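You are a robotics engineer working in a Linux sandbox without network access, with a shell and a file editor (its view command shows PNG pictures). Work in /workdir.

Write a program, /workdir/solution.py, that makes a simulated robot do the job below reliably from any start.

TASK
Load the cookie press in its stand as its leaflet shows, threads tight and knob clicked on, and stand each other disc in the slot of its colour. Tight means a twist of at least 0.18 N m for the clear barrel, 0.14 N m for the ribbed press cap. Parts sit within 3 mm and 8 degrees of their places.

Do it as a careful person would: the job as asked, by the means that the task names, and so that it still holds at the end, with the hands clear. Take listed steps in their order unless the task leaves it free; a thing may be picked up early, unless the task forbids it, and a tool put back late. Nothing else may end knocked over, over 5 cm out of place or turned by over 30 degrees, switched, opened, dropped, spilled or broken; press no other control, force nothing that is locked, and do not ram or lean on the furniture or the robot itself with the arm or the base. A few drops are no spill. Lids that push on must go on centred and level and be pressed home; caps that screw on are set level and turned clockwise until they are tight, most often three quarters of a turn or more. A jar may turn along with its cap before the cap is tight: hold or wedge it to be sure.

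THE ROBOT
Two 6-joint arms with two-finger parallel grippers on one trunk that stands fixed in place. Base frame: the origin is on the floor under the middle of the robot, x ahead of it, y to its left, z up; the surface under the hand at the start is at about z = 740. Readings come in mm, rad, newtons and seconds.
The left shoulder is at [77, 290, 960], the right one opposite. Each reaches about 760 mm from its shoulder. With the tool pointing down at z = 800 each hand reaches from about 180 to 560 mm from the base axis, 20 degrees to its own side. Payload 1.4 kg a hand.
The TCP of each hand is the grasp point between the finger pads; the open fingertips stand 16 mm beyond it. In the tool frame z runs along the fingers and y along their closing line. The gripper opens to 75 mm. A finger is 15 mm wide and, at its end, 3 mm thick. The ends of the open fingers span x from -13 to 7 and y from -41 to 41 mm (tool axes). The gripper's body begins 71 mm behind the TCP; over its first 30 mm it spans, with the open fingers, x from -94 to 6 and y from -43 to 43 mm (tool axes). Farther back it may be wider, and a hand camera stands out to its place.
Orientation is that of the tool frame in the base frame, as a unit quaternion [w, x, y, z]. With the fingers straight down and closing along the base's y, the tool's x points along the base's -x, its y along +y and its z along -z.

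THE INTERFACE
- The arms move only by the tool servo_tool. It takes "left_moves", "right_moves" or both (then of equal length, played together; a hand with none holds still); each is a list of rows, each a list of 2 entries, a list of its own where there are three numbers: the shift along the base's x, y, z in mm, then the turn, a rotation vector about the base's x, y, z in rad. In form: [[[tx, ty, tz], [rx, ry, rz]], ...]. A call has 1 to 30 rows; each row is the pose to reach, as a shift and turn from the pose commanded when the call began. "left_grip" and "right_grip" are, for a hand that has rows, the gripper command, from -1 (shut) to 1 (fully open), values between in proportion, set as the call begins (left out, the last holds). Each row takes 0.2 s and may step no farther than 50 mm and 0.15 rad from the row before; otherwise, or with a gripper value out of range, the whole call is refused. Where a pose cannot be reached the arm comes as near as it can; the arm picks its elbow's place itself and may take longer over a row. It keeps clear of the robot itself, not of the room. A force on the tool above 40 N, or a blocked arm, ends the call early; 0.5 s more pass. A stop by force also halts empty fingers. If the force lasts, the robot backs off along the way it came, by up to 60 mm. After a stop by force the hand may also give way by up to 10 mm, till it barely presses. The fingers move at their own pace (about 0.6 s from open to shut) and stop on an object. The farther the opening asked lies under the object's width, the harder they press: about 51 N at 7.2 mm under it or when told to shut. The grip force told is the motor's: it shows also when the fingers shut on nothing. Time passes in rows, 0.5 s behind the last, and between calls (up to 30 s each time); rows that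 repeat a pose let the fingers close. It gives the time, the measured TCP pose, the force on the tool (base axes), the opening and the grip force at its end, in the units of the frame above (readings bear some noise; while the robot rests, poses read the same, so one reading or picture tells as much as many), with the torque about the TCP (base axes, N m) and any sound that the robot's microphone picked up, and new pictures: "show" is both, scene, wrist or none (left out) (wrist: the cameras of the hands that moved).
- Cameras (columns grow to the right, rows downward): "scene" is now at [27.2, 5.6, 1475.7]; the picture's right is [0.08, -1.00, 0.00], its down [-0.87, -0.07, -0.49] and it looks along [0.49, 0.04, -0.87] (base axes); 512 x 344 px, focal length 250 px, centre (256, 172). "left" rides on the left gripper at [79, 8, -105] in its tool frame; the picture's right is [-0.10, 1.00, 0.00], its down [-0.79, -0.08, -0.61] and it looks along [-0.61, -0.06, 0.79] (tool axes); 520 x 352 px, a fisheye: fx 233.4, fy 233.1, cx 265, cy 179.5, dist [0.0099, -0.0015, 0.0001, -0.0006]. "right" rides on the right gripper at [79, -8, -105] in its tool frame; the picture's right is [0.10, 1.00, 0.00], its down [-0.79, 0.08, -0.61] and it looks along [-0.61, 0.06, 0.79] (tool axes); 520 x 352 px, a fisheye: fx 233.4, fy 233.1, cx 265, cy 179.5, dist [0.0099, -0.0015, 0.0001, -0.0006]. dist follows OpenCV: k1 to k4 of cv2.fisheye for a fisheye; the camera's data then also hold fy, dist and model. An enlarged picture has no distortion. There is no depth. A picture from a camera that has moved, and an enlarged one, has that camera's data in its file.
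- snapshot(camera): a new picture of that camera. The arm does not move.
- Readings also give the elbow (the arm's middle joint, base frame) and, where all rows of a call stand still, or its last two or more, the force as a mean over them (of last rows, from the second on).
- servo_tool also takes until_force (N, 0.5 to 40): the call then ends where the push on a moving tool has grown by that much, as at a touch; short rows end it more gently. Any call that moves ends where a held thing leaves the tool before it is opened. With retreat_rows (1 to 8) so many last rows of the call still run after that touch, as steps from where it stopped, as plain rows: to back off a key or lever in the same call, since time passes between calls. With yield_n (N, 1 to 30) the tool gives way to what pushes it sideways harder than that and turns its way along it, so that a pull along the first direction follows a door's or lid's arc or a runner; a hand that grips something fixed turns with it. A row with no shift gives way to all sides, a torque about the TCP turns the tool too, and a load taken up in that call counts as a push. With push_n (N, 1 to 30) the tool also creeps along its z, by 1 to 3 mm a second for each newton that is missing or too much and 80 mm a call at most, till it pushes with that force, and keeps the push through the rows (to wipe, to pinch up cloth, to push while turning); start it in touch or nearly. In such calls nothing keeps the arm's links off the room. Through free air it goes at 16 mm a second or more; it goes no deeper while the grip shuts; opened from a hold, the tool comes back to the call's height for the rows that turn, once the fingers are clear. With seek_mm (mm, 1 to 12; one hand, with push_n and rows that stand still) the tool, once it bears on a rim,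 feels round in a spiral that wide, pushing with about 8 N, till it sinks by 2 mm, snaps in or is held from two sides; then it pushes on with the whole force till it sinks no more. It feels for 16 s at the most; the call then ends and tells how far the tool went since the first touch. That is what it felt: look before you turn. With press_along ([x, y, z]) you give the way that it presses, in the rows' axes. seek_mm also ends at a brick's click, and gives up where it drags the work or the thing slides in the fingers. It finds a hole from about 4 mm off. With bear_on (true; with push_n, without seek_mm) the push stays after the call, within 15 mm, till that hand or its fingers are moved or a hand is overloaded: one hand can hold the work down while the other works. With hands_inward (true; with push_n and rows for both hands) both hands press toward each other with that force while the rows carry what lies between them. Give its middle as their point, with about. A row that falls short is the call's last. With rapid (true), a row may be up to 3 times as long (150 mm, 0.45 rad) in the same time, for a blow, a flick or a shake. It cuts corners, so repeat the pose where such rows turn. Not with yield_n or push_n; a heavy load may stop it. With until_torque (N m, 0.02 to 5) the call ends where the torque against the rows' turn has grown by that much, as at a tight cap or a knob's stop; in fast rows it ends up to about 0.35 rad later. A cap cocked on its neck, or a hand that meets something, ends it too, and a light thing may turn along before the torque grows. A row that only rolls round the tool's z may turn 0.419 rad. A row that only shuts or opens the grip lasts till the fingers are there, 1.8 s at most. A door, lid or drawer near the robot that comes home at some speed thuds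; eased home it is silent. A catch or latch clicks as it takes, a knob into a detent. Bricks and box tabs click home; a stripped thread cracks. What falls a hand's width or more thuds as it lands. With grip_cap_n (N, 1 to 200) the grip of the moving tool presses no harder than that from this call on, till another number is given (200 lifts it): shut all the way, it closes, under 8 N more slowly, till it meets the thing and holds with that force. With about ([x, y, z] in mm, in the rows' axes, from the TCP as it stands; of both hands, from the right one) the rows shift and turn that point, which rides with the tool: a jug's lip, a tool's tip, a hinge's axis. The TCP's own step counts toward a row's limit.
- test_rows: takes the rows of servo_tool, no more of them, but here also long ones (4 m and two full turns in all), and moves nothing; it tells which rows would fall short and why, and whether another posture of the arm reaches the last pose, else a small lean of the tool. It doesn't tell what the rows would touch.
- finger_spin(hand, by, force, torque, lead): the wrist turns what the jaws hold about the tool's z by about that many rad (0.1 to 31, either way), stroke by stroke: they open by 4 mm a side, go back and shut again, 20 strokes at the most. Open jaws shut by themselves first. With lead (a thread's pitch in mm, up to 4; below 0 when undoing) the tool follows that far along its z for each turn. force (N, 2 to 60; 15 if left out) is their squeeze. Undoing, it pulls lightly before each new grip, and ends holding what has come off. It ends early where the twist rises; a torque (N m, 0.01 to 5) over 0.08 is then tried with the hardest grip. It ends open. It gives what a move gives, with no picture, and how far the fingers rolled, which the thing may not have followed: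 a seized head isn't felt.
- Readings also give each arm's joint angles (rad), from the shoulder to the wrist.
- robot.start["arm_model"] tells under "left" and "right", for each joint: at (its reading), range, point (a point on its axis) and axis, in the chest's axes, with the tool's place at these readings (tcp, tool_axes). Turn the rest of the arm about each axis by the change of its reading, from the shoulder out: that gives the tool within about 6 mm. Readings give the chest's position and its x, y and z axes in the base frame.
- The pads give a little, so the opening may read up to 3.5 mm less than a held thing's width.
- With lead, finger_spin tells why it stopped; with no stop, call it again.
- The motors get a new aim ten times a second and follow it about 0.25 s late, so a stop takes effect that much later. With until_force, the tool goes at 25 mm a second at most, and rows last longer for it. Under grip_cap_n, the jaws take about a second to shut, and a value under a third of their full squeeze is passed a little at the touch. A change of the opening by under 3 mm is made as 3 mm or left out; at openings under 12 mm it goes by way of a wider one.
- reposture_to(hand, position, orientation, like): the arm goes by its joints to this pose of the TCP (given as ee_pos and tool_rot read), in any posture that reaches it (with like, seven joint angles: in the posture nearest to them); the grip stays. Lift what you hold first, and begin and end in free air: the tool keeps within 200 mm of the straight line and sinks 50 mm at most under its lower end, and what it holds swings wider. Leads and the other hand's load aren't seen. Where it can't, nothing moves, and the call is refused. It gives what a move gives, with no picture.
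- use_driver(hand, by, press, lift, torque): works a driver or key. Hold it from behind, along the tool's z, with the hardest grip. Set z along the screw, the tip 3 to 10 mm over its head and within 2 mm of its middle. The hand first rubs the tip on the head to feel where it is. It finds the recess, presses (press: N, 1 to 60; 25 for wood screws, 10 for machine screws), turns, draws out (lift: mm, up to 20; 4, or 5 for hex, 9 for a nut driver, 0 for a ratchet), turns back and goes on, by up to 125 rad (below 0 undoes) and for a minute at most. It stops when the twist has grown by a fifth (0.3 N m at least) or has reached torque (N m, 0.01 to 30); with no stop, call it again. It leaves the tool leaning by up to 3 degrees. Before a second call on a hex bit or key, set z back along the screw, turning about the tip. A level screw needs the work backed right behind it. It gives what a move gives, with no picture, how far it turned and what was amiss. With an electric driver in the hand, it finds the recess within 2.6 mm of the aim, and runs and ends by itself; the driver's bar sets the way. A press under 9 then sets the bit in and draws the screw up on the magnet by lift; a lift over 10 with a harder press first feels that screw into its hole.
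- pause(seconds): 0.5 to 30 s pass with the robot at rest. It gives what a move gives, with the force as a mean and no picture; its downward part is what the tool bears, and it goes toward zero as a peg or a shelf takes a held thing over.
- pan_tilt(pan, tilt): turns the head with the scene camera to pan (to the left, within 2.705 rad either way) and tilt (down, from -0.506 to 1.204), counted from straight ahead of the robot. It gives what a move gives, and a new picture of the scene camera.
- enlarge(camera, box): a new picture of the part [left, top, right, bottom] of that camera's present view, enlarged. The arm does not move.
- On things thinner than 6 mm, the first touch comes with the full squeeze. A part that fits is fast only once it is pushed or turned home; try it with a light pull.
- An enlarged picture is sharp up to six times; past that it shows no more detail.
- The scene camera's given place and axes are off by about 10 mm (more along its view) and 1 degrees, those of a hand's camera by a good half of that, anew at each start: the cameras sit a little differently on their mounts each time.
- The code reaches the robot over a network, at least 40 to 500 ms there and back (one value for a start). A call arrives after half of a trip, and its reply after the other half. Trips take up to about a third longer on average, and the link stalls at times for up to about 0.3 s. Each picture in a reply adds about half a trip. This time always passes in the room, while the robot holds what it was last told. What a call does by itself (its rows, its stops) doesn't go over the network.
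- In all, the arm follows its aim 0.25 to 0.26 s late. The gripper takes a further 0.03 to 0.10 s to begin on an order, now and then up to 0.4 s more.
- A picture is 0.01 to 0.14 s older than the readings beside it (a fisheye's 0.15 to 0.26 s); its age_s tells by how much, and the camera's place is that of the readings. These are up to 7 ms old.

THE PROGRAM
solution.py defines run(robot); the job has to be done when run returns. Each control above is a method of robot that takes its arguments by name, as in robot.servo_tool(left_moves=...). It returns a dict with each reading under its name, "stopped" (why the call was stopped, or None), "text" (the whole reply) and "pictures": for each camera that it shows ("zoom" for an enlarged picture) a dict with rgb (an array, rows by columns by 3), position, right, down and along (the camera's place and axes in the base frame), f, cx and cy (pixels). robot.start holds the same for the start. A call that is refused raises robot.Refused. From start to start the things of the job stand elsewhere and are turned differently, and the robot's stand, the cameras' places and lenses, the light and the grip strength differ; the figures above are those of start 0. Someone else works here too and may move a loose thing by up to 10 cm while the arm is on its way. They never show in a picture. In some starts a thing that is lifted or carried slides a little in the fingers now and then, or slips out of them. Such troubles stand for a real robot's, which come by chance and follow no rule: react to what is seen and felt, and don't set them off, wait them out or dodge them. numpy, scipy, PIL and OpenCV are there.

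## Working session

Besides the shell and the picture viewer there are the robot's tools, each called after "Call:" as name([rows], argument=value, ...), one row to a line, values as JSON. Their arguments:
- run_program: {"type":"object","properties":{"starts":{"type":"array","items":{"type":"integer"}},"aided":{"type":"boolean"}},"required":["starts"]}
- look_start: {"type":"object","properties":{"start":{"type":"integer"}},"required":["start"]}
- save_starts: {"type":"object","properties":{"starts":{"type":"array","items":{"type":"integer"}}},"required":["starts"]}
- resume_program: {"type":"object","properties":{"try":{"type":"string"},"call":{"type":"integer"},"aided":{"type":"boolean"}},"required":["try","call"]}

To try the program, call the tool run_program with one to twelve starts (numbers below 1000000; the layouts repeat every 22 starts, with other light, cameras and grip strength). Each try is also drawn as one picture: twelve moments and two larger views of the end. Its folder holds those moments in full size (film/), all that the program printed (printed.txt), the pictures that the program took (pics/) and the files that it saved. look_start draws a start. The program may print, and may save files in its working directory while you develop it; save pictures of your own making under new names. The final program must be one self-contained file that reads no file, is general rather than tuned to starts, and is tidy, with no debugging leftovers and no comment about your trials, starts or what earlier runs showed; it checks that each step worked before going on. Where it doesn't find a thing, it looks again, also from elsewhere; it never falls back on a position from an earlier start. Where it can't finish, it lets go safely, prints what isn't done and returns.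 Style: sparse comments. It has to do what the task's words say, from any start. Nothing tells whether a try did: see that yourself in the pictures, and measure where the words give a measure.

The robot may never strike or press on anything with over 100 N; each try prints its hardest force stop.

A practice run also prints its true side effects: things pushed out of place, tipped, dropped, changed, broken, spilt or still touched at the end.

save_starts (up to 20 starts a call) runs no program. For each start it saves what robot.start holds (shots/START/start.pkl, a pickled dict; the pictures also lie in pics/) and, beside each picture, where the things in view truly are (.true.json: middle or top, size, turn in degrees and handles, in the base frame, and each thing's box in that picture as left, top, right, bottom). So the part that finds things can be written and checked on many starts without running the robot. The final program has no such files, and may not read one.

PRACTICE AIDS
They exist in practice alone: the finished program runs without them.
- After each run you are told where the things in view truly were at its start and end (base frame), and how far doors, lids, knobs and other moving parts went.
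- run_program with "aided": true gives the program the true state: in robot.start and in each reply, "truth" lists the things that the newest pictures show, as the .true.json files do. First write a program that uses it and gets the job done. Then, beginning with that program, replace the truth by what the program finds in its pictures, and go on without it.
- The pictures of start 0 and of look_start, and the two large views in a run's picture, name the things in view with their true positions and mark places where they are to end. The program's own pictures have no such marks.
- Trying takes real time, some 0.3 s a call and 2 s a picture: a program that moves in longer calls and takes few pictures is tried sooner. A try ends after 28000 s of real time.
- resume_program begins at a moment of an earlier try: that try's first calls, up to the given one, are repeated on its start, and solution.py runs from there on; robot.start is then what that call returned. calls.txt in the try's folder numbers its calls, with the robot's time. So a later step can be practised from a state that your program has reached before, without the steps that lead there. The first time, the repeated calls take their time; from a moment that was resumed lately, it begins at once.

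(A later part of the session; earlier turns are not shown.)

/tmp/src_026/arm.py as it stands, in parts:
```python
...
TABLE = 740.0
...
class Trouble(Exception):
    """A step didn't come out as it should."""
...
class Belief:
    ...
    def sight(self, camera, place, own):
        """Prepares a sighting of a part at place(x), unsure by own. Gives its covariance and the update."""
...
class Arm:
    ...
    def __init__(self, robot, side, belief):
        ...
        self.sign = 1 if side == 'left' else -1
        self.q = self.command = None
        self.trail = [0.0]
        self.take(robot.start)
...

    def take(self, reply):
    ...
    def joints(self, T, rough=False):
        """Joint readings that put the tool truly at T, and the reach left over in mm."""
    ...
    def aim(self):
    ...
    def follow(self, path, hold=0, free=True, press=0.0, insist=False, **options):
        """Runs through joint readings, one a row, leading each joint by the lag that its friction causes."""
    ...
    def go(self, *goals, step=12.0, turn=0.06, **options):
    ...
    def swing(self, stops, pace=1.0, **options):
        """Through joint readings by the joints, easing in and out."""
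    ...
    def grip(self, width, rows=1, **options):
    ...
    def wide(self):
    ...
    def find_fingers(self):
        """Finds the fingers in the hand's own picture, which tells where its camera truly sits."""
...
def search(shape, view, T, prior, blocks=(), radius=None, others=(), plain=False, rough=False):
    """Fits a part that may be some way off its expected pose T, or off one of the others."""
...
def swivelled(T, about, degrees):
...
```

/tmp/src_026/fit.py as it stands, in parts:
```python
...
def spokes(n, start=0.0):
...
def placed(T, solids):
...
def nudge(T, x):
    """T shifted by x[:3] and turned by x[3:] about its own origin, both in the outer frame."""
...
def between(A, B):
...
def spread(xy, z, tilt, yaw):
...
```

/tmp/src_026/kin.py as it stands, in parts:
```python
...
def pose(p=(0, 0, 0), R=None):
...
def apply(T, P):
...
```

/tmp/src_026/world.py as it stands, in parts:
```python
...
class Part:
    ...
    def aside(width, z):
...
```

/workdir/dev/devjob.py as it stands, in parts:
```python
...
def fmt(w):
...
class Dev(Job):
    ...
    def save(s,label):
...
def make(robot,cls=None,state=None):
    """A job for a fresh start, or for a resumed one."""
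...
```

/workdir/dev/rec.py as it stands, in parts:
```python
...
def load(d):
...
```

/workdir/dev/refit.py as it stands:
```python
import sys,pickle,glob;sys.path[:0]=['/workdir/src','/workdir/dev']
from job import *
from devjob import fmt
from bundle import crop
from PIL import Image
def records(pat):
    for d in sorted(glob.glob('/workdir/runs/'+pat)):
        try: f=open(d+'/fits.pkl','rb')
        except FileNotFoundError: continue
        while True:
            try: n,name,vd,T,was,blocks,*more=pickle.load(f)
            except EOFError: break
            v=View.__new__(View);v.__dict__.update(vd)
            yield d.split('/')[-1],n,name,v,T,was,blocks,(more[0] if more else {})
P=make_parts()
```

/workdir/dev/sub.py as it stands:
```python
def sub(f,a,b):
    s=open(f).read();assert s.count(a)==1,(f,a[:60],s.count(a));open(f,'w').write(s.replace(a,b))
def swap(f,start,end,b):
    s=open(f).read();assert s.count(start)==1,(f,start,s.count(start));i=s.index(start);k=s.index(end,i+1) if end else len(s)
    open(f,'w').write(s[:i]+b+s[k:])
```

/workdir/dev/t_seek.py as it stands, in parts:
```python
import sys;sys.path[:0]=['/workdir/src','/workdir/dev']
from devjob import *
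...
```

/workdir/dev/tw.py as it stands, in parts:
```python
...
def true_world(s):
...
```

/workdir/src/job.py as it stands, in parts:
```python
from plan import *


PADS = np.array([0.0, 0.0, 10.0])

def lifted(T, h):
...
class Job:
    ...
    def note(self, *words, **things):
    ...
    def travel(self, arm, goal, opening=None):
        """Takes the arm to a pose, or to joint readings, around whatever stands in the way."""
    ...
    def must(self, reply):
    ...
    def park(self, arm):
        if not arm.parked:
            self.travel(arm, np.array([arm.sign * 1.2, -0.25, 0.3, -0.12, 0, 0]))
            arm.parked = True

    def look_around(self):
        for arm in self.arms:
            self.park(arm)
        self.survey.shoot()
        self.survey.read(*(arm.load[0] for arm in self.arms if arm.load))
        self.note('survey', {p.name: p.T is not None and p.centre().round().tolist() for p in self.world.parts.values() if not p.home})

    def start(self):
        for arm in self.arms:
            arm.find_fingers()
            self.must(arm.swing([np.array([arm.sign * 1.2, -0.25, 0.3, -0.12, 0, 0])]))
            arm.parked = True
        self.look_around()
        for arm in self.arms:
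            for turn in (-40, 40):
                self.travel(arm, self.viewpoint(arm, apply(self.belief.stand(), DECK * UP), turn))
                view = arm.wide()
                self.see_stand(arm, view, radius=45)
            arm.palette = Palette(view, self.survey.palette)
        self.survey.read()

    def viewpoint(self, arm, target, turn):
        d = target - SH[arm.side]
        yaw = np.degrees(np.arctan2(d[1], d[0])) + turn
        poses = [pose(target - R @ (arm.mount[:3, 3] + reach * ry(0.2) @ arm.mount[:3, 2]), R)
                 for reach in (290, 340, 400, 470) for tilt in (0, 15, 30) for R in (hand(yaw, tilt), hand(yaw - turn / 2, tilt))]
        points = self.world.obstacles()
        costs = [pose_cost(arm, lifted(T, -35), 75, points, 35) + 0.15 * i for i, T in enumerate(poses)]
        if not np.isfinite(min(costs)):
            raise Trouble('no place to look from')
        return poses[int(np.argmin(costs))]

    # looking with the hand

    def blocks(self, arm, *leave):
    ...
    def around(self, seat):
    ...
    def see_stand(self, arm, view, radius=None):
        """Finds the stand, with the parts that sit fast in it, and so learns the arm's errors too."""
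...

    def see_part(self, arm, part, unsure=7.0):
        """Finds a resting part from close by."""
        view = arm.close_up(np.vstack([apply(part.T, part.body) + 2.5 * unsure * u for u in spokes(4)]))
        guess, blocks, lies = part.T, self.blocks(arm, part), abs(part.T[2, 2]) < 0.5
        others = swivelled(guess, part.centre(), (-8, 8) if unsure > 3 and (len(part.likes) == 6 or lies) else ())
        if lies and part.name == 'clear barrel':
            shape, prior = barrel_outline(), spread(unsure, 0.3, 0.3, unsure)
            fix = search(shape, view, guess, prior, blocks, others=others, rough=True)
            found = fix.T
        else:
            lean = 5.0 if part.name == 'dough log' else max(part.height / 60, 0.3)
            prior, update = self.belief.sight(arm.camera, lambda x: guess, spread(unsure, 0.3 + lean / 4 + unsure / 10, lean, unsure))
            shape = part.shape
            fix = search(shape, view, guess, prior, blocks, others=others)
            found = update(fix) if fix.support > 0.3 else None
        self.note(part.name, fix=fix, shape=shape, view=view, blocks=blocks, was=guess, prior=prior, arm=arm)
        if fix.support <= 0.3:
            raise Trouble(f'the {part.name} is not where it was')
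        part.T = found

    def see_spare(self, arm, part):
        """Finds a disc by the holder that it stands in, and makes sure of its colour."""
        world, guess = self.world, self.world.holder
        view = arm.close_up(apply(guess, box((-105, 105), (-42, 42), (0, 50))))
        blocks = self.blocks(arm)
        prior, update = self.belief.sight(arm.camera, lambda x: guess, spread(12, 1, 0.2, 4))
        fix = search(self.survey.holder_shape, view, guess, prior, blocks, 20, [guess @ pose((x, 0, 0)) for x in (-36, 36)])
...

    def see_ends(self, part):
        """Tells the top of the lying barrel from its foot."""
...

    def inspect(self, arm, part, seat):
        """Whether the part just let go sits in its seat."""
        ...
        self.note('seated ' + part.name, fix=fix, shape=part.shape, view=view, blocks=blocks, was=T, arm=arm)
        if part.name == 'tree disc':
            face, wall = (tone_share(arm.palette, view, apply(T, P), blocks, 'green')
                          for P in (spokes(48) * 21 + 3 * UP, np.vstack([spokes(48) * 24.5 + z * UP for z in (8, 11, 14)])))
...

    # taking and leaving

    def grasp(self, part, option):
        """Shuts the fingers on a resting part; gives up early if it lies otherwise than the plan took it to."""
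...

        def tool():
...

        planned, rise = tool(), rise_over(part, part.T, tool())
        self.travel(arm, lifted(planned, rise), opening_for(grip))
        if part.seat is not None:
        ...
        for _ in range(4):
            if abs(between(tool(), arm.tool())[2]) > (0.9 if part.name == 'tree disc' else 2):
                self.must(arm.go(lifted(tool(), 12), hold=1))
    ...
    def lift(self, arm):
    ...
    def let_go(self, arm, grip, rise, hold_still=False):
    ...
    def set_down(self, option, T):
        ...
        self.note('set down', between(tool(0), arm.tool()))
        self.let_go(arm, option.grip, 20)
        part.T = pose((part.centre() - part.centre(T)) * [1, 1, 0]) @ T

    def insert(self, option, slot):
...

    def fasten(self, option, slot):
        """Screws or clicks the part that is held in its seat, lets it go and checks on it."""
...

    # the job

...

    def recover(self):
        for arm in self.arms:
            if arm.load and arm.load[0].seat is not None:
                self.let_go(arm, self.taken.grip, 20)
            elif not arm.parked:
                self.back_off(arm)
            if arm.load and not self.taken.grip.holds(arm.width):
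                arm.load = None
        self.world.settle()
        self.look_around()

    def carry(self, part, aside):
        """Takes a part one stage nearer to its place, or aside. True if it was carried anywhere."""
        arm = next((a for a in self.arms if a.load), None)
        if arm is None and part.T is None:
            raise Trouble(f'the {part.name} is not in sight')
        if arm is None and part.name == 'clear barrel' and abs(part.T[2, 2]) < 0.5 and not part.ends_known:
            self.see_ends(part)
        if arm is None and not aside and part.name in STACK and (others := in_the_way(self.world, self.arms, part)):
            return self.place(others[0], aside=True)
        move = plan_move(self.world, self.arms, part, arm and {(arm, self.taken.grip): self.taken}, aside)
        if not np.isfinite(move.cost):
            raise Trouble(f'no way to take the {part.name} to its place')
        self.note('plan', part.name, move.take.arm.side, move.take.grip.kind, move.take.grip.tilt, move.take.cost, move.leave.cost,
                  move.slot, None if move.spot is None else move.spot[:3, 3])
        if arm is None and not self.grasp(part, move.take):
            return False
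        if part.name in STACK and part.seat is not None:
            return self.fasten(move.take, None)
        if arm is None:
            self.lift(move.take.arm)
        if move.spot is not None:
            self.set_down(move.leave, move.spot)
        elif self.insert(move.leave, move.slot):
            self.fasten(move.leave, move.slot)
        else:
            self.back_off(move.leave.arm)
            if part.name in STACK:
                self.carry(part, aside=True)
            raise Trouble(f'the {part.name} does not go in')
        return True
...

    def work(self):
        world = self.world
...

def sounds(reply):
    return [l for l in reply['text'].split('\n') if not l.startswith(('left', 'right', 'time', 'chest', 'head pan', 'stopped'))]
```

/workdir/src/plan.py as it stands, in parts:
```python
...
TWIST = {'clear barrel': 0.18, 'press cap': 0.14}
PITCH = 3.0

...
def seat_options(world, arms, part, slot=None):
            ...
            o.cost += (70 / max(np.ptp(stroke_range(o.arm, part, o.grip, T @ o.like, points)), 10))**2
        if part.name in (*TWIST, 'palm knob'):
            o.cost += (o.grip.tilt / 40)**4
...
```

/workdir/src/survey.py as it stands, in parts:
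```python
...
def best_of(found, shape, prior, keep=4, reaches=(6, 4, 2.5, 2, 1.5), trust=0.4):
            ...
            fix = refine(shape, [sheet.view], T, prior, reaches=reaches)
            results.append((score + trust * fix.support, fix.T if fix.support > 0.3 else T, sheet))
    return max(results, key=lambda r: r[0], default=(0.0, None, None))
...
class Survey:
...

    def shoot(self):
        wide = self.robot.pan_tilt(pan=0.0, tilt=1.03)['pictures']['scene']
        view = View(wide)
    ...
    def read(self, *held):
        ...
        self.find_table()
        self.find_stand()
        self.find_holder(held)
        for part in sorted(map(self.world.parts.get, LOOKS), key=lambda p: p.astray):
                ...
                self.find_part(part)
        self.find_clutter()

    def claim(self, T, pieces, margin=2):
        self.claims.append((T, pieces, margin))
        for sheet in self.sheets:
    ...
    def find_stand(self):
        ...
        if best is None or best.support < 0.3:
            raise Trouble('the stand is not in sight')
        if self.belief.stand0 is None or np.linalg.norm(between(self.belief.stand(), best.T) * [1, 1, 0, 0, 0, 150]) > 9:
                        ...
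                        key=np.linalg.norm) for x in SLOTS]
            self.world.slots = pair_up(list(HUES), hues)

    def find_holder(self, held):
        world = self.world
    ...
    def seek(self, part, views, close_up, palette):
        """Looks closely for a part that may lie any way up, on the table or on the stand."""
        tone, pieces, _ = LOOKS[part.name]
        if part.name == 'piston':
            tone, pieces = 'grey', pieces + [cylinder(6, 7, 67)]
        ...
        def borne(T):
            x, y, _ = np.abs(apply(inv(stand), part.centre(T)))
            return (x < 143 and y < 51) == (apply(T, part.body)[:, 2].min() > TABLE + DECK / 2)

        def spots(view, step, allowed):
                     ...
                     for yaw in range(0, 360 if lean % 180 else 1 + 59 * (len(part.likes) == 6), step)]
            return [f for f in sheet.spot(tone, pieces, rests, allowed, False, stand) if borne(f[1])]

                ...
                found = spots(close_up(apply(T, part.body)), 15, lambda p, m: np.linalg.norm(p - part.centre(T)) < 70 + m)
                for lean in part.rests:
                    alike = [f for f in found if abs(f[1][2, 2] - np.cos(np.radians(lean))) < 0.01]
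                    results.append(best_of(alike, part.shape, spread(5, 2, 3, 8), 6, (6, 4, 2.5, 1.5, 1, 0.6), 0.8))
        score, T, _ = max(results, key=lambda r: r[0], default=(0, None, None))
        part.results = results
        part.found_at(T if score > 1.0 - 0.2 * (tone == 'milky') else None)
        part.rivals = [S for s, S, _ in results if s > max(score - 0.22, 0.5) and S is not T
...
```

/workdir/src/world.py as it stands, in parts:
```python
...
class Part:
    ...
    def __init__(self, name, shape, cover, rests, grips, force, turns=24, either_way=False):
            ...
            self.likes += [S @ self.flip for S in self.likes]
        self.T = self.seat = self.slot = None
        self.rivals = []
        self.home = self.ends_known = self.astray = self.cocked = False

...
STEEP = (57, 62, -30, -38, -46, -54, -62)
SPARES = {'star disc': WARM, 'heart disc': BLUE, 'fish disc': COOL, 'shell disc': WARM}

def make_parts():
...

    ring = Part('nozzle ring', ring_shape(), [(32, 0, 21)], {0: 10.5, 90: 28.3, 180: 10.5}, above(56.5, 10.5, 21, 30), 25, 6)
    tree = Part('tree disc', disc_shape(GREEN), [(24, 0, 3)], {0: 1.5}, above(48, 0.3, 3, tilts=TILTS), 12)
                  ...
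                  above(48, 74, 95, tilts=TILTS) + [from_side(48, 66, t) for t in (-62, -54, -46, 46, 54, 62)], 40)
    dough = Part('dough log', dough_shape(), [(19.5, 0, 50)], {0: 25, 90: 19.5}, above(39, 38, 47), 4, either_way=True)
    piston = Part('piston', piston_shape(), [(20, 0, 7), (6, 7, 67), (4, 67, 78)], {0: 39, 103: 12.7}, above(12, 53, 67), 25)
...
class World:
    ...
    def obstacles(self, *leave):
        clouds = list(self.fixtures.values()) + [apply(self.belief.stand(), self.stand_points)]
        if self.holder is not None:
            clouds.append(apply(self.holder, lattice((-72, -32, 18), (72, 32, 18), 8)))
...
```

```bash
cd /workdir && . dev/env && cat > dev/t_absent.py <<'EOF'
from refit import *
import collections,pickle
order=list(STACK);D=collections.defaultdict(list);pal={}
for d,n,name,v,T,was,blocks,more in records('02[45]_*'):
    if not name.startswith('seated') or name[7:] not in order[:-1]: continue
    if d not in pal:
        st=pickle.load(open(sorted(glob.glob(f'/workdir/runs/{d}/state_*'))[0],'rb'))[0];pal[d]={'left':st[4]['palette'],'right':st[5]['palette']}
    p=name[7:];q=order[order.index(p)+1];S=lifted(was,STACK[q][0]-STACK[p][0])
    f=search(P[q].shape,v,S,spread(1.5,4,4,3),blocks)
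    D[q].append(f.support)
    if 'dough log' in(p,q):
        S=was if p=='dough log' else S;pl=pal[d][str(more['arm']['side'])]
        top=apply(S,np.vstack([spokes(16)*r+50*UP for r in(5,10,14)]));axis=apply(S,np.vstack([spokes(16)*r for r in(12,16)]))
        D['hue top '+p].append(hue_of(pl,v,top,0));D['hue foot '+p].append(hue_of(pl,v,axis,0))
for k,v in D.items():
    v=np.array(v);print(k,len(v),np.percentile(v,[0,10,50,90,100],axis=0).round(2).T.tolist())
for d,n,name,v,T,was,blocks,more in records('026_start64'):
    if name=='dough log':
        for lean in(5,10):
            pr=more['prior']+(spread(0,3,9,0) if lean>5 else 0);f=search(P[name].shape,v,was,pr,blocks);print(n,lean,f.support,f.count,fmt(between(was,f.T)))
EOF
python3 dev/t_absent.py; python3 dev/mont.py 3 1 runs/026_start64/fits/*dough*
```

```text
tree disc 22 [0.11, 0.19, 0.32, 0.43, 0.46]
clear barrel 22 [0.14, 0.16, 0.22, 0.3, 0.34]
dough log 20 [0.15, 0.17, 0.23, 0.47, 0.55]
hue top clear barrel 20 [[-0.22, -0.14, 0.01, 0.11, 0.23], [-0.23, -0.18, -0.04, 0.06, 0.07]]
hue foot clear barrel 20 [[-0.24, -0.19, -0.11, 0.01, 0.11], [-0.46, -0.43, -0.35, -0.11, 0.08]]
piston 19 [0.12, 0.18, 0.22, 0.26, 0.27]
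hue top dough log 19 [[0.02, 0.39, 0.54, 0.66, 0.94], [-0.32, -0.3, -0.25, -0.16, -0.12]]
hue foot dough log 19 [[0.0, 0.09, 0.24, 0.36, 0.65], [-0.15, -0.1, -0.08, -0.03, 0.02]]
press cap 19 [0.12, 0.13, 0.16, 0.21, 0.26]
palm knob 19 [0.05, 0.08, 0.16, 0.33, 0.56]
49 5 0.2459016393442623 30 [2.5 0.3 1.8|-0.4 3.7 0.0]
49 10 0.7107438016528925 86 [-9.6 -4.5 3.3|-7.8 8.5 -0.0]
```

View /tmp/a.png

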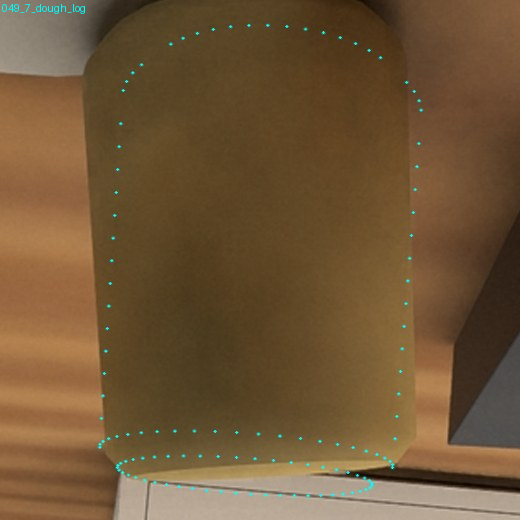

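```bash
cd /workdir && . dev/env && python3 - <<'EOF'
from sub import *
J='src/job.py'
swap(J,"    def see_part(","    def see_spare(",'''    def see_part(self, arm, part, unsure=7.0):
        """Finds a resting part from close by. It is taken to rest flat unless a leaning pose fits clearly better."""
        def attempt(guess, lean):
            lies = abs(guess[2, 2]) < 0.5
            others = swivelled(guess, part.centre(guess), (-8, 8) if unsure > 3 and (len(part.likes) == 6 or lies) else ())
            if lies and part.name == 'clear barrel':
                prior = spread(unsure, lean / 4, lean / 4, unsure)
                return search(barrel_outline(), view, guess, prior, blocks, others=others, rough=True), lambda fix: fix.T
            prior, update = self.belief.sight(arm.camera, lambda x: guess, spread(unsure, 0.3 + lean / 4 + unsure / 10, lean, unsure))
            return search(part.shape, view, guess, prior, blocks, others=others), update

        view = arm.close_up(np.vstack([apply(part.T, part.body) + 2.5 * unsure * u for u in spokes(4)]))
        blocks, guesses, part.rivals = self.blocks(arm, part), [part.T] + part.rivals, []
        lean = 5.0 if part.name == 'dough log' else max(part.height / 60, 0.3)
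        fix, update = max((attempt(guess, lean) for guess in guesses), key=lambda a: a[0].support)
        if unsure > 3 and (part.astray or fix.support < 0.5):
            leaning = max((attempt(guess, 11) for guess in guesses), key=lambda a: a[0].support)
            self.note('leaning', fix.support, leaning[0].support, len(guesses))
            if leaning[0].support > max(fix.support + 0.14, 0.5):
                fix, update = leaning
        self.note(part.name, fix=fix, shape=part.shape, view=view, blocks=blocks, was=part.T, arm=arm)
        if fix.support <= 0.3:
            raise Trouble(f'the {part.name} is not where it was')
        part.T = update(fix)

''')
swap(J,"    def inspect(","    # taking and leaving",'''    def inspect(self, arm, part, put_there=True):
        """Whether the part is down in the seat that it was last carried to."""
        slot = part.move.slot
        seat, part.seat = seat_of(self.world, part, slot)[0], None
        part.T = self.belief.stand() @ seat
        view = arm.close_up(np.vstack([apply(part.T, part.body), self.around(seat)]))
        self.see_stand(arm, view)
        T, part.T = self.belief.stand() @ seat, None
        blocks = arm.blocks() + placed(self.belief.stand(), self.survey.stand_shape.solids)
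        blocks += [s for p in self.world.parts.values() if p.seat is not None for s in placed(p.T, p.shape.solids)]
        fix = search(part.shape, view, T, spread(1.5, 4, 4, 3), blocks)
        self.note('seated ' + part.name, fix=fix, shape=part.shape, view=view, blocks=blocks, was=T, arm=arm)
        high = fix.support > 0.5 and between(T, fix.T)[2] > 2.8
        if part.name == 'tree disc':
            there, high = tone_share(arm.palette, view, apply(T, spokes(48) * 21 + 3 * UP), blocks, 'green') > 0.5, False
        elif part.name in HUES:
            there = suits(part.name, rim_hue(arm.palette, view, T)) and (put_there or fix.support > 0.45)
        elif part.name == 'dough log':
            there = put_there or hue_of(arm.palette, view, apply(T, np.vstack([spokes(16) * r + 50 * UP for r in (5, 10, 14)])), 0)[0] > 0.3
        else:
            there = fix.support > (0.3 if put_there else 0.5)
        if there:
            part.seat = inv(self.belief.stand()) @ fix.T if high else seat
            part.home = not high and slot is None and part.name not in FASTENED
            if part.name in HUES:
                self.world.lodgers[self.world.slots[part.name] if slot is None else slot] = part
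        part.astray |= not there
        self.world.settle()
        return there and not high

    def hunt(self, part):
        """Looks with the hands for a part that the head doesn't see: in its seat, and all around."""
        part.astray = True
        for arm, turn in product(self.arms, (-40, 40)):
            self.travel(arm, self.viewpoint(arm, apply(self.belief.stand(), DECK * UP), turn), 75)
            if part.move and part.move.spot is None:
                self.inspect(arm, part, put_there=False)
            if part.T is None:
                self.survey.seek(part, [arm.wide()], arm.close_up, arm.palette)
            if part.T is not None:
                return
        raise Trouble(f'the {part.name} is not in sight')

''')
sub(J,"""        planned, rise = tool(), rise_over(part, part.T, tool())
""","""        planned, rise, thin = tool(), rise_over(part, part.T, tool()), part.height < 5 and grip.kind == 'above'
""")
sub(J,"""        if part.name == 'tree disc':
            self.see_part(arm, part, 1.0)""","""        if thin and part.seat is None:
            self.see_part(arm, part, 1.0)""")
sub(J,"(0.9 if part.name == 'tree disc' else 2)","(0.9 if thin else 2)")
sub(J,"""        self.let_go(arm, option.grip, 20)
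        part.T = pose((part.centre() - part.centre(T)) * [1, 1, 0]) @ T
""","""        self.let_go(arm, option.grip, 20)
        part.T = pose((part.centre() - part.centre(T)) * [1, 1, 0]) @ T
""")
swap(J,"    def fasten(","    # the job",'''    def fasten(self, option):
        """Screws or clicks the part that is held in its seat, lets it go and checks on it."""
        arm, part = option.arm, option.arm.load[0]
        if part.name in TWIST and self.screw(option, part, 1350) is None:
            self.lift(arm)
            if part.name == 'clear barrel':
                arm.load, part.ends_known = (part, arm.load[1] @ part.flip), True
                self.taken.grip = min(part.grips, key=lambda g: np.abs(g.G - part.flip @ option.grip.G).max())
            raise Trouble(f'the thread of the {part.name} does not take')
        fast = part.name != 'palm knob' or self.click(option, part)
        self.let_go(arm, option.grip, 20, part.name in SHORT)
        if not self.inspect(arm, part):
            part.cocked = part.name in TWIST and part.seat is not None
            raise Trouble(f'the {part.name} is not down in its seat')
        if not fast:
            raise Trouble('the knob has not clicked')
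        part.home = part.move.slot is None

''')
swap(J,"    def recover(","    def work(",'''    def recover(self):
        """Gets the hands clear after a mishap, and finds out afresh where everything is."""
        for arm in self.arms:
            part = arm.load and arm.load[0]
            if part and part.seat is not None:
                self.let_go(arm, self.taken.grip, 20)
            elif not arm.parked:
                self.back_off(arm)
            if arm.load and not self.taken.grip.holds(arm.width):
                seat = self.belief.stand() @ seat_of(self.world, part, part.move.slot)[0]
                near = part.move.spot is None and np.linalg.norm(between(seat, arm.tool() @ arm.load[1])[:2]) < 60
                arm.load, part.astray = None, True
                arm.grip(75, grip_cap_n=200)
                if near:
                    self.inspect(arm, part, put_there=False)
        self.world.settle()
        self.look_around()

    def carry(self, part, aside):
        """Takes a part one stage nearer to its place, or aside. True if it was carried anywhere."""
        arm = next((a for a in self.arms if a.load), None)
        if arm is None and part.T is None:
            return self.hunt(part)
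        if arm is None and part.name == 'clear barrel' and abs(part.T[2, 2]) < 0.5 and not part.ends_known:
            self.see_ends(part)
        if arm is None and not aside and part.name in STACK and (others := in_the_way(self.world, self.arms, part)):
            return self.place(others[0], aside=True)
        move = plan_move(self.world, self.arms, part, arm and {(arm, self.taken.grip): self.taken}, aside)
        if not np.isfinite(move.cost):
            raise Trouble(f'no way to take the {part.name} to its place')
        self.note('plan', part.name, move.take.arm.side, move.take.grip.kind, move.take.grip.tilt, move.take.cost, move.leave.cost,
                  move.slot, None if move.spot is None else move.spot[:3, 2:])
        if arm is None and not self.grasp(part, move.take):
            return False
        part.move = move
        if part.name in FASTENED and part.seat is not None:
            if not part.cocked:
                part.seat, move.spot = seat_of(self.world, part)[0], None
                return self.fasten(move.take)
            self.screw(move.take, part, -1000)
            part.cocked = False
        if arm is None:
            self.lift(move.take.arm)
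        if move.spot is not None:
            self.set_down(move.leave, move.spot)
        elif self.insert(move.leave, move.slot):
            self.fasten(move.leave)
        else:
            self.back_off(move.leave.arm)
            if part.name in STACK:
                self.carry(part, aside=True)
            raise Trouble(f'the {part.name} does not go in')
        return True

    def place(self, part, aside=False):
        mishaps, shaken = 0, False
        for _ in range(24):
            self.save(part.name)
            try:
                if shaken:
                    self.recover()
                shaken = False
                if part.home or self.carry(part, aside) and aside:
                    return
            except (Trouble, self.robot.Refused) as why:
                self.note('TROUBLE', why)
                mishaps, shaken = mishaps + 1, True
                part.astray |= mishaps > 1
                if mishaps > 5:
                    raise
        raise Trouble(f'the {part.name} does not get to its place')

''')
swap(J,"        for arm in self.arms:\n            self.park(arm)\n\n\ndef sounds","def sounds",'''        for arm in self.arms:
            self.park(arm)

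    def give_up(self):
        """Puts down what is held and takes the hands away."""
        for arm in self.arms:
            with suppress(Exception):
                if arm.load and arm.load[0].seat is None and self.taken.grip.holds(arm.width):
                    self.carry(arm.load[0], aside=True)
            with suppress(Exception):
                if arm.load:
                    part, H = arm.load
                    over = apply(arm.tool() @ H, part.body)[:, 2].min() - TABLE
                    if part.seat is None:
                        arm.go(lifted(arm.tool(), -over), step=5, free=False, until_force=8)
                    self.let_go(arm, self.taken.grip, 30)
            with suppress(Exception):
                if not arm.parked:
                    self.back_off(arm)
                self.park(arm)


def run(robot):
    job = Job(robot)
    try:
        job.start()
        job.work()
    except Exception as why:
        job.give_up()
        print(f'Stopped: {why}. Not done:', ', '.join(p.name for p in job.world.parts.values() if not p.home) or 'nothing')


''')
sub(J,"from plan import *\n","from plan import *\nfrom contextlib import suppress\nfrom itertools import product\n")
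sub('src/plan.py',"PITCH = 3.0","FASTENED = (*TWIST, 'palm knob')\nPITCH = 3.0")
sub('src/plan.py',"if part.name in (*TWIST, 'palm knob'):","if part.name in FASTENED:")
W='src/world.py'
sub(W,"self.T = self.seat = self.slot = None","self.T = self.seat = self.move = None")
sub(W,"""        clouds = list(self.fixtures.values()) + [apply(self.belief.stand(), self.stand_points)]
""","""        stand = apply(self.belief.stand(), self.stand_points)
        for p in leave:
            if p.astray and p.T is not None and p.seat is None:
                stand = stand[(np.linalg.norm(stand - p.centre(), axis=1) > 55) | (stand[:, 2] > apply(p.T, p.body)[:, 2].min() + 4)]
        clouds = [*self.fixtures.values(), stand]
""")
EOF
sed -n '/def start/,/def viewpoint/p' src/job.py
```

```text
    def start(self):
        for arm in self.arms:
            arm.find_fingers()
            self.must(arm.swing([np.array([arm.sign * 1.2, -0.25, 0.3, -0.12, 0, 0])]))
            arm.parked = True
        self.look_around()
        for arm in self.arms:
            for turn in (-40, 40):
                self.travel(arm, self.viewpoint(arm, apply(self.belief.stand(), DECK * UP), turn))
                view = arm.wide()
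                self.see_stand(arm, view, radius=45)
            arm.palette = Palette(view, self.survey.palette)
        self.survey.read()

    def viewpoint(self, arm, target, turn):
```

```bash
cd /workdir && . dev/env && python3 - <<'EOF'
from sub import *
J='src/job.py'
swap(J,"    def look_around(self):","    def viewpoint(",'''    def look_around(self):
        for arm in self.arms:
            self.park(arm)
        for pan in (0.0, 0.3, -0.3):
            self.survey.shoot(pan)
            if self.survey.read(*(arm.load[0] for arm in self.arms if arm.load)):
                self.note('survey', {p.name: p.T is not None and np.r_[p.centre(), np.degrees(np.arccos(p.T[2, 2]))].round().astype(int).tolist() for p in self.world.parts.values() if not p.home and p not in self.world.pockets.values()})
                return
        raise Trouble('the stand is not in sight')

    def start(self):
        for arm in self.arms:
            arm.find_fingers()
            self.must(arm.swing([arm.aside]))
            arm.parked = True
        self.look_around()
        self.persist(self.calibrate)

    def calibrate(self, mishaps):
        """Each hand looks at the stand from two sides, which ties the arms and the head to it."""
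        for arm in self.arms:
            for turn in (-40, 40):
                self.travel(arm, self.viewpoint(arm, turn + 8 * mishaps))
                view = arm.wide()
                self.see_stand(arm, view, radius=45)
            arm.palette = Palette(view, self.survey.palette)
        return self.survey.read()

''')
sub(J,"""    def viewpoint(self, arm, target, turn):
""","""    def viewpoint(self, arm, turn):
        target = apply(self.belief.stand(), DECK * UP)
""")
sub(J,"self.viewpoint(arm, apply(self.belief.stand(), DECK * UP), turn), 75)","self.viewpoint(arm, turn), 75)")
sub(J,"self.travel(arm, np.array([arm.sign * 1.2, -0.25, 0.3, -0.12, 0, 0]))","self.travel(arm, arm.aside)")
sub('src/arm.py',"        self.q = self.command = None\n","        self.aside = np.array([self.sign * 1.2, -0.25, 0.3, -0.12, 0, 0])\n        self.q = self.command = None\n")
swap(J,"    def place(self, part","    def work(",'''    def persist(self, step):
        """Repeats a step till it tells that it is done, and recovers after each mishap."""
        mishaps, shaken = 0, False
        for _ in range(24):
            try:
                if shaken:
                    self.recover()
                shaken = False
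                if step(mishaps):
                    return
            except (Trouble, self.robot.Refused) as why:
                self.note('TROUBLE', why)
                mishaps, shaken = mishaps + 1, True
                if mishaps > 5:
                    raise
        raise Trouble('the work does not get on')

    def place(self, part, aside=False):
        def step(mishaps):
            self.save(part.name)
            part.astray |= mishaps > 1
            return part.home or self.carry(part, aside) and aside

        self.persist(step)

''')
sub(J,"""        slot = part.move.slot
        seat, part.seat = seat_of(self.world, part, slot)[0], None""","""        slot = part.slot
        seat, part.seat = seat_of(self.world, part, slot)[0], None""")
sub(J,"if part.move and part.move.spot is None:","if part.sent:")
sub(J,"part.home = part.move.slot is None","part.home = part.slot is None")
sub(J,"seat_of(self.world, part, part.move.slot)[0]","seat_of(self.world, part, part.slot)[0]")
sub(J,"near = part.move.spot is None and","near = part.sent and")
sub(J,"""        part.move = move
        if part.name in FASTENED and part.seat is not None:
            if not part.cocked:
                part.seat, move.spot = seat_of(self.world, part)[0], None
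                return""","""        part.slot, part.sent = move.slot, move.spot is None
        if part.name in FASTENED and part.seat is not None:
            part.seat = seat_of(self.world, part)[0]
            if not part.cocked:
                return""")
W='src/world.py'
sub(W,"self.T = self.seat = self.move = None","self.T = self.seat = self.slot = None")
sub(W,"self.home = self.ends_known = self.astray = self.cocked = False","self.home = self.sent = self.astray = self.cocked = self.ends_known = False")
V='src/survey.py'
sub(V,"    def shoot(self):\n        wide = self.robot.pan_tilt(pan=0.0, tilt=1.03)","    def shoot(self, pan):\n        wide = self.robot.pan_tilt(pan=pan, tilt=1.03)")
sub(V,"""        self.find_stand()
        self.find_holder""","""        if not self.find_stand():
            return False
        self.find_holder""")
sub(V,"""        self.find_clutter()

    def claim""","""        self.find_clutter()
        return True

    def claim""")
sub(V,"            raise Trouble('the stand is not in sight')","            return False")
sub(V,"""            self.world.slots = pair_up(list(HUES), hues)
""","""            self.world.slots = pair_up(list(HUES), hues)
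        return True
""")
sub(V,"""        tone, pieces, _ = LOOKS[part.name]
        if part.name == 'piston':""","""        tone, pieces, usual = LOOKS[part.name]
        if part.name == 'piston':""")
sub(V,".min() > TABLE + DECK / 2)",".min() > TABLE + DECK - 3)")
sub(V,"""            return [f for f in sheet.spot(tone, pieces, rests, allowed""","""            rests += usual if part.name == 'tree disc' else []
            return [f for f in sheet.spot(tone, pieces, rests, allowed""")
sub(V,"""                for lean in part.rests:
                    alike = [f for f in found if abs(f[1][2, 2] - np.cos(np.radians(lean))) < 0.01]
                    results.append(best_of(alike, part.shape, spread(5, 2, 3, 8), 6, (6, 4, 2.5, 1.5, 1, 0.6), 0.8))
""","""                for rest in {tuple(f[1][2, 2:].round(1)) for f in found}:
                    alike = [f for f in found if tuple(f[1][2, 2:].round(1)) == rest]
                    results.append(best_of(alike, part.shape, spread(5, 0.3, 0.3, 8), 6, (6, 4, 2.5, 1.5, 1, 0.6), 0.8))
""")
sub(V,"score > 1.0 - 0.2 * (tone == 'milky')","score > {'milky': 0.8, 'dough': 0.95}.get(tone, 1.05)")
sub(V,"< 25]","< 30]")
EOF
cat > dev/sol_slip.py <<'EOF'
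import sys;sys.path[:0]=['/workdir/src','/workdir/dev']
from devjob import *
SETS=[['nozzle ring','piston','star disc'],['tree disc','dough log','palm knob'],['clear barrel','press cap','shell disc'],['piston','palm knob','heart disc'],['dough log','fish disc','shell disc']]
class Slip(Dev):
    def travel(s,arm,goal,opening=None):
        if arm.load and arm.load[0].name in s.drops and goal.ndim==2:
            name=arm.load[0].name;s.drops.remove(name);f=min(s.rng.uniform(0,1.15),1)
            for o in s.arms:
                if o is not arm: s.park(o)
            arm.aim();stops=route(arm,arm.joints(goal)[0],arm.width,s.world.obstacles(arm.load[0]),arm.load)
            fine=[q for a,b in zip([arm.q]+stops,stops) for q in np.linspace(a,b,int(np.abs(b-a).max()/0.03)+2)[1:]]
            k=int(f*(len(fine)-1));arm.parked=False;arm.swing(fine[k%6:k+1:6],hold=1)
            arm.follow(fine[k:k+6:2],grip=min(arm.width+14,75),hold=2,free=False);arm.grip(0);s.note('INJECT drop',name,f,arm.tool()[:3,3])
            raise Trouble('injected')
        super().travel(arm,goal,opening)
def run(robot):
    j,resumed=make(robot,Slip);n=int(os.getcwd().split('start')[-1])
    if not resumed: j.rng=np.random.default_rng(n);j.drops=list(SETS[n%5])
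    try:
        if not resumed: j.start()
        j.work()
        j.note('DONE')
    except Exception as e:
        j.note('CRASH',repr(e));print(traceback.format_exc()[-600:] if not isinstance(e,Trouble) else e);j.give_up()
EOF
python3 - <<'EOF'
from sub import *
sub('dev/sol_main.py',"else e)","else e);j.give_up()")
sub('dev/devjob.py',"SKIP={","SKIP={'results','claims','rests',")
EOF
(python3 dev/t_seek.py 44,47,52 > /tmp/l1.txt 2>&1 &  python3 dev/t_seek.py 54,59,64 > /tmp/l2.txt 2>&1; wait); cat /tmp/l1.txt /tmp/l2.txt | grep "BAD\|tree\|piston\|Error"; cat dev/tw.py | head -30; ls dev
```

```text
       tree d z741 t0 [-6 -1  0] 1.50:t0,z741 1.16:t0,z759
       piston z752 t103 [-4  6  1] 1.28:t103,z752 0.95:t0,z779
   BAD fish d z767 t90 None 0.97:t90,z763 0.95:t90,z763 0.85:t0,z741
   BAD tree d z744 t8 [  2 -19  15] 1.21:t0,z759 1.19:t0,z741
       piston z779 t0 [ -4 -16   0] 1.45:t0,z778 1.12:t102,z752
       tree d z741 t0 [13 -2  1] 1.47:t0,z741 1.46:t0,z759
       piston z752 t103 [ 7  3  1] 1.38:t102,z752 0.87:t0,z779
   BAD palm k z754 t180 [ 7  2  0] 1.44:t0,z753 1.36:t179,z753 1.15:t89,z758
       tree d z741 t0 [ 10   2   1] 1.51:t0,z741 1.34:t0,z759
   BAD clear  z764 t90 [34 -5  0] 0.85:t90,z764 0.76:t90,z786 0.63:t90,z786
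       piston z752 t103 [ 11   1   1] 1.34:t102,z752 0.81:t103,z752 0.80:t0,z779
       tree d z763 t0 [-7 -6  0] 1.41:t0,z763
       piston z754 t99 [ -3 -10  -1] 1.22:t102,z752 0.94:t0,z779 0.87:t103,z752
   BAD fish d z741 t0 [-29   2  23] 1.25:t90,z763 1.14:t0,z741
       tree d z741 t0 [  1 -10   0] 1.50:t0,z741 1.09:t0,z759
   BAD dough  z768 t11 [ -1 -11  -9] 1.07:t90,z759 1.02:t0,z764 0.48:t90,z759
       piston z752 t103 [  2 -10   1] 1.34:t102,z752 0.88:t0,z779
   BAD fish d z769 t82 None 1.03:t90,z763 0.99:t89,z763 0.99:t89,z763
import sys;sys.path[:0]=['/workdir/src','/workdir/dev']
from plan import *
from truth import *
import pickle
def true_world(s):
    tr=truth(s);W=World(Belief());t=tr['slate press stand']
    W.belief.reset_stand(pose([*t['centre'][:2],TABLE],rz(np.radians(t['yaw']))))
    a,b=(np.array(tr[n]['centre']) for n in('heart disc','fish disc'));d=b-a
    W.holder=pose([*((a+b)/2)[:2],TABLE],rz(np.arctan2(d[1],d[0])))
    for k,n in enumerate(['heart disc','shell disc','star disc','fish disc']): W.parts[n].T=W.holder@pocket(k);W.pockets[k]=W.parts[n]
    W.slots=dict(zip(HUES,range(4)))
        if n in HUES: continue
        t=tr[TN.get(n,n)];p.T=tpose(t,p.height)
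        if abs(t['tilt']-90)<20: p.T=pose(t['centre'],rz(np.radians(t['yaw']))@ry(np.pi/2))@pose(-p.height/2*UP)
    W.table=cv2.convexHull(np.float32([[200,-500],[200,900],[800,900],[800,-500]]))
    if 'cookie press leaflet' in tr:
        t=tr['cookie press leaflet'];T=pose([*t['centre'][:2],TABLE],rz(np.radians(t['yaw']+(90 if abs(t['yaw']+90)<30 else 0))))@pose([-t['size'][1]/2 if abs(t['yaw']+90)<30 else -t['size'][0]/2,0,0])
        W.fixtures['leaflet']=apply(T,[(-6 + 152 * a, y, 262 * a) for a in np.linspace(0, 1, 22) for y in np.linspace(-215, 215, 30)])
    class R: start=pickle.load(open('/workdir/shots/0/start.pkl','rb'))
    return W,[Arm(R,k,W.belief) for k in('left','right')]
__pycache__
b1.py
b2.py
b3.py
backlash.py
brief.py
bundle.py
dahl.py
devjob.py
env
err.py
events.py
fing.py
fric.py
fric2.py
joints.py
kin0.py
lagfit.py
mont.py
pl0.py
reach.py
rec.py
rect.py
refit.py
slides.py
sol_drop.py
sol_main.py
sol_slip.py
standfit.py
stiff.py
sub.py
sv0.py
sv1.py
sv2.py
sv3.py
sv4.py
t_absent.py
t_load.py
t_seek.py
t_tone.py
t_zooms.py
tr.py
truth.py
truth_0.json
truth_1.json
truth_10.json
truth_11.json
truth_12.json
truth_13.json
truth_14.json
truth_15.json
truth_16.json
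truth_17.json
truth_18.json
truth_19.json
truth_2.json
truth_20.json
truth_21.json
truth_3.json
truth_4.json
truth_5.json
truth_6.json
truth_7.json
truth_8.json
truth_9.json
tw.py
x0.py
x1.py
```

```bash
cd /workdir && . dev/env && python3 - <<'EOF'
from sub import *
V='src/survey.py'
sub(V,"spread(5, 0.3, 0.3, 8), 6,","spread(5, 2, 3, 8), 6,")
sub(V,"< 30]","< 45]")
sub(V,"fix.T if fix.support > 0.3 else T, sheet))","nudge(T, between(T, fix.T) * [1, 1, 0, 0, 0, 1] * (fix.support > 0.3)), sheet))")
EOF
cat > dev/t_fallplan.py <<'EOF'
from tw import *
import time
rng=np.random.default_rng(int(sys.argv[1]))
cases=[('piston',103),('dough log',90),('palm knob',180),('palm knob',63),('press cap',180),('nozzle ring',180),('heart disc',0),('tree disc',0)]
for s in map(int,sys.argv[2].split(',')):
    out=[]
    for name,lean in cases:
        W,arms=true_world(s);p=W.parts[name]
        for q in STACK:
            if q==name: break
            W.parts[q].seat=seat_of(W,W.parts[q])[0];W.parts[q].home=True
        start=p.centre();W.unseat(p);W.settle();p.astray=True;end=W.belief.stand()[:3,3]
        for _ in range(99):
            c=start+(end-start)*rng.uniform(0,1)+rng.normal(0,35,3)
            p.T=pose([c[0],c[1],TABLE])@p.resting(lean,rng.uniform(0,360))
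            if cKDTree(W.obstacles(p)[:,:2]).query(apply(p.T,p.points)[:,:2])[0].min()>6: break
        t=time.time();seq=''
        for k in range(4):
            m=plan_move(W,arms,p)
            if not np.isfinite(m.cost): seq+='X';break
            seq+='%s%d'%(m.take.arm.side[0],m.take.grip.tilt)+('c%.0f'%m.cost if k==0 else '')
            if m.spot is not None: p.T=m.spot;seq+='>%d '%np.degrees(np.arccos(p.T[2,2]))
            elif m.slot is not None: p.seat=seat_of(W,p,m.slot)[0];W.lodgers[m.slot]=p;W.settle();seq+='>s '
            else: break
        out.append('%s%d: %s (%.0fs)'%(name.split()[-1 if 'disc' not in name else 0],lean,seq,time.time()-t))
    print(s,' | '.join(out),flush=True)
EOF
(timeout 550 python3 dev/t_fallplan.py 1 0,2,4,6,8 > /tmp/l1.txt 2>&1 &  timeout 550 python3 dev/t_fallplan.py 2 11,13,15,17,19 > /tmp/l2.txt 2>&1; wait); cat /tmp/l1.txt /tmp/l2.txt
```

```text
0 piston103: X (4s) | log90: X (10s) | knob180: X (11s) | knob63: r-30c7 (2s) | cap180: l48c12>90 l48 (12s) | ring180: X (2s) | heart0: r44c6 (2s) | tree0: r16c1 (1s)
2 piston103: X (4s) | log90: r52c3 (0s) | knob180: r48c13>90 r52 (11s) | knob63: r57c11 (1s) | cap180: r48c12>90 r52 (10s) | ring180: X (2s) | heart0: r38c9 (2s) | tree0: l16c1 (0s)
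4 piston103: X (3s) | log90: X (7s) | knob180: r48c13>90 r52 (10s) | knob63: l-12c2 (0s) | cap180: r48c13>90 r48>0 l0 (13s) | ring180: X (3s) | heart0: X (4s) | tree0: l0c0 (0s)
6 piston103: X (5s) | log90: X (11s) | knob180: r48c21>90 r62 (12s) | knob63: r52c6 (2s) | cap180: r48c16>90 r52 (12s) | ring180: X (3s) | heart0: X (3s) | tree0: l24c1 (0s)
8 piston103: X (5s) | log90: X (10s) | knob180: r48c17>90 r48 (15s) | knob63: r-12c1 (0s) | cap180: l48c15>90 l48 (15s) | ring180: X (3s) | heart0: l44c8>s l0 (4s) | tree0: r0c1 (1s)
11 piston103: X (5s) | log90: r52c8 (1s) | knob180: r48c13>90 r52 (13s) | knob63: r-12c5>0 l16 (2s) | cap180: r48c13>90 r52 (13s) | ring180: X (3s) | heart0: l44c6 (2s) | tree0: l16c1 (1s)
13 piston103: X (5s) | log90: r52c3 (0s) | knob180: r48c14>90 r52 (13s) | knob63: r38c4 (0s) | cap180: l48c12>90 l52 (12s) | ring180: X (2s) | heart0: r38c7 (2s) | tree0: l0c0 (0s)
15 piston103: X (4s) | log90: X (8s) | knob180: r48c13>90 r52 (13s) | knob63: r-12c5>0 l8 (2s) | cap180: r48c12>90 r48 (14s) | ring180: X (3s) | heart0: X (4s) | tree0: l0c0 (0s)
17 piston103: X (5s) | log90: r62c9 (2s) | knob180: l48c13>90 l52 (15s) | knob63: r52c7 (2s) | cap180: r48c16>90 r52 (14s) | ring180: X (3s) | heart0: r44c5 (1s) | tree0: l0c0 (1s)
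19 piston103: X (5s) | log90: X (10s) | knob180: l48c13>90 l52 (12s) | knob63: r38c3 (0s) | cap180: r48c15>90 r52 (12s) | ring180: X (3s) | heart0: r44c8 (2s) | tree0: r8c1 (0s)
```

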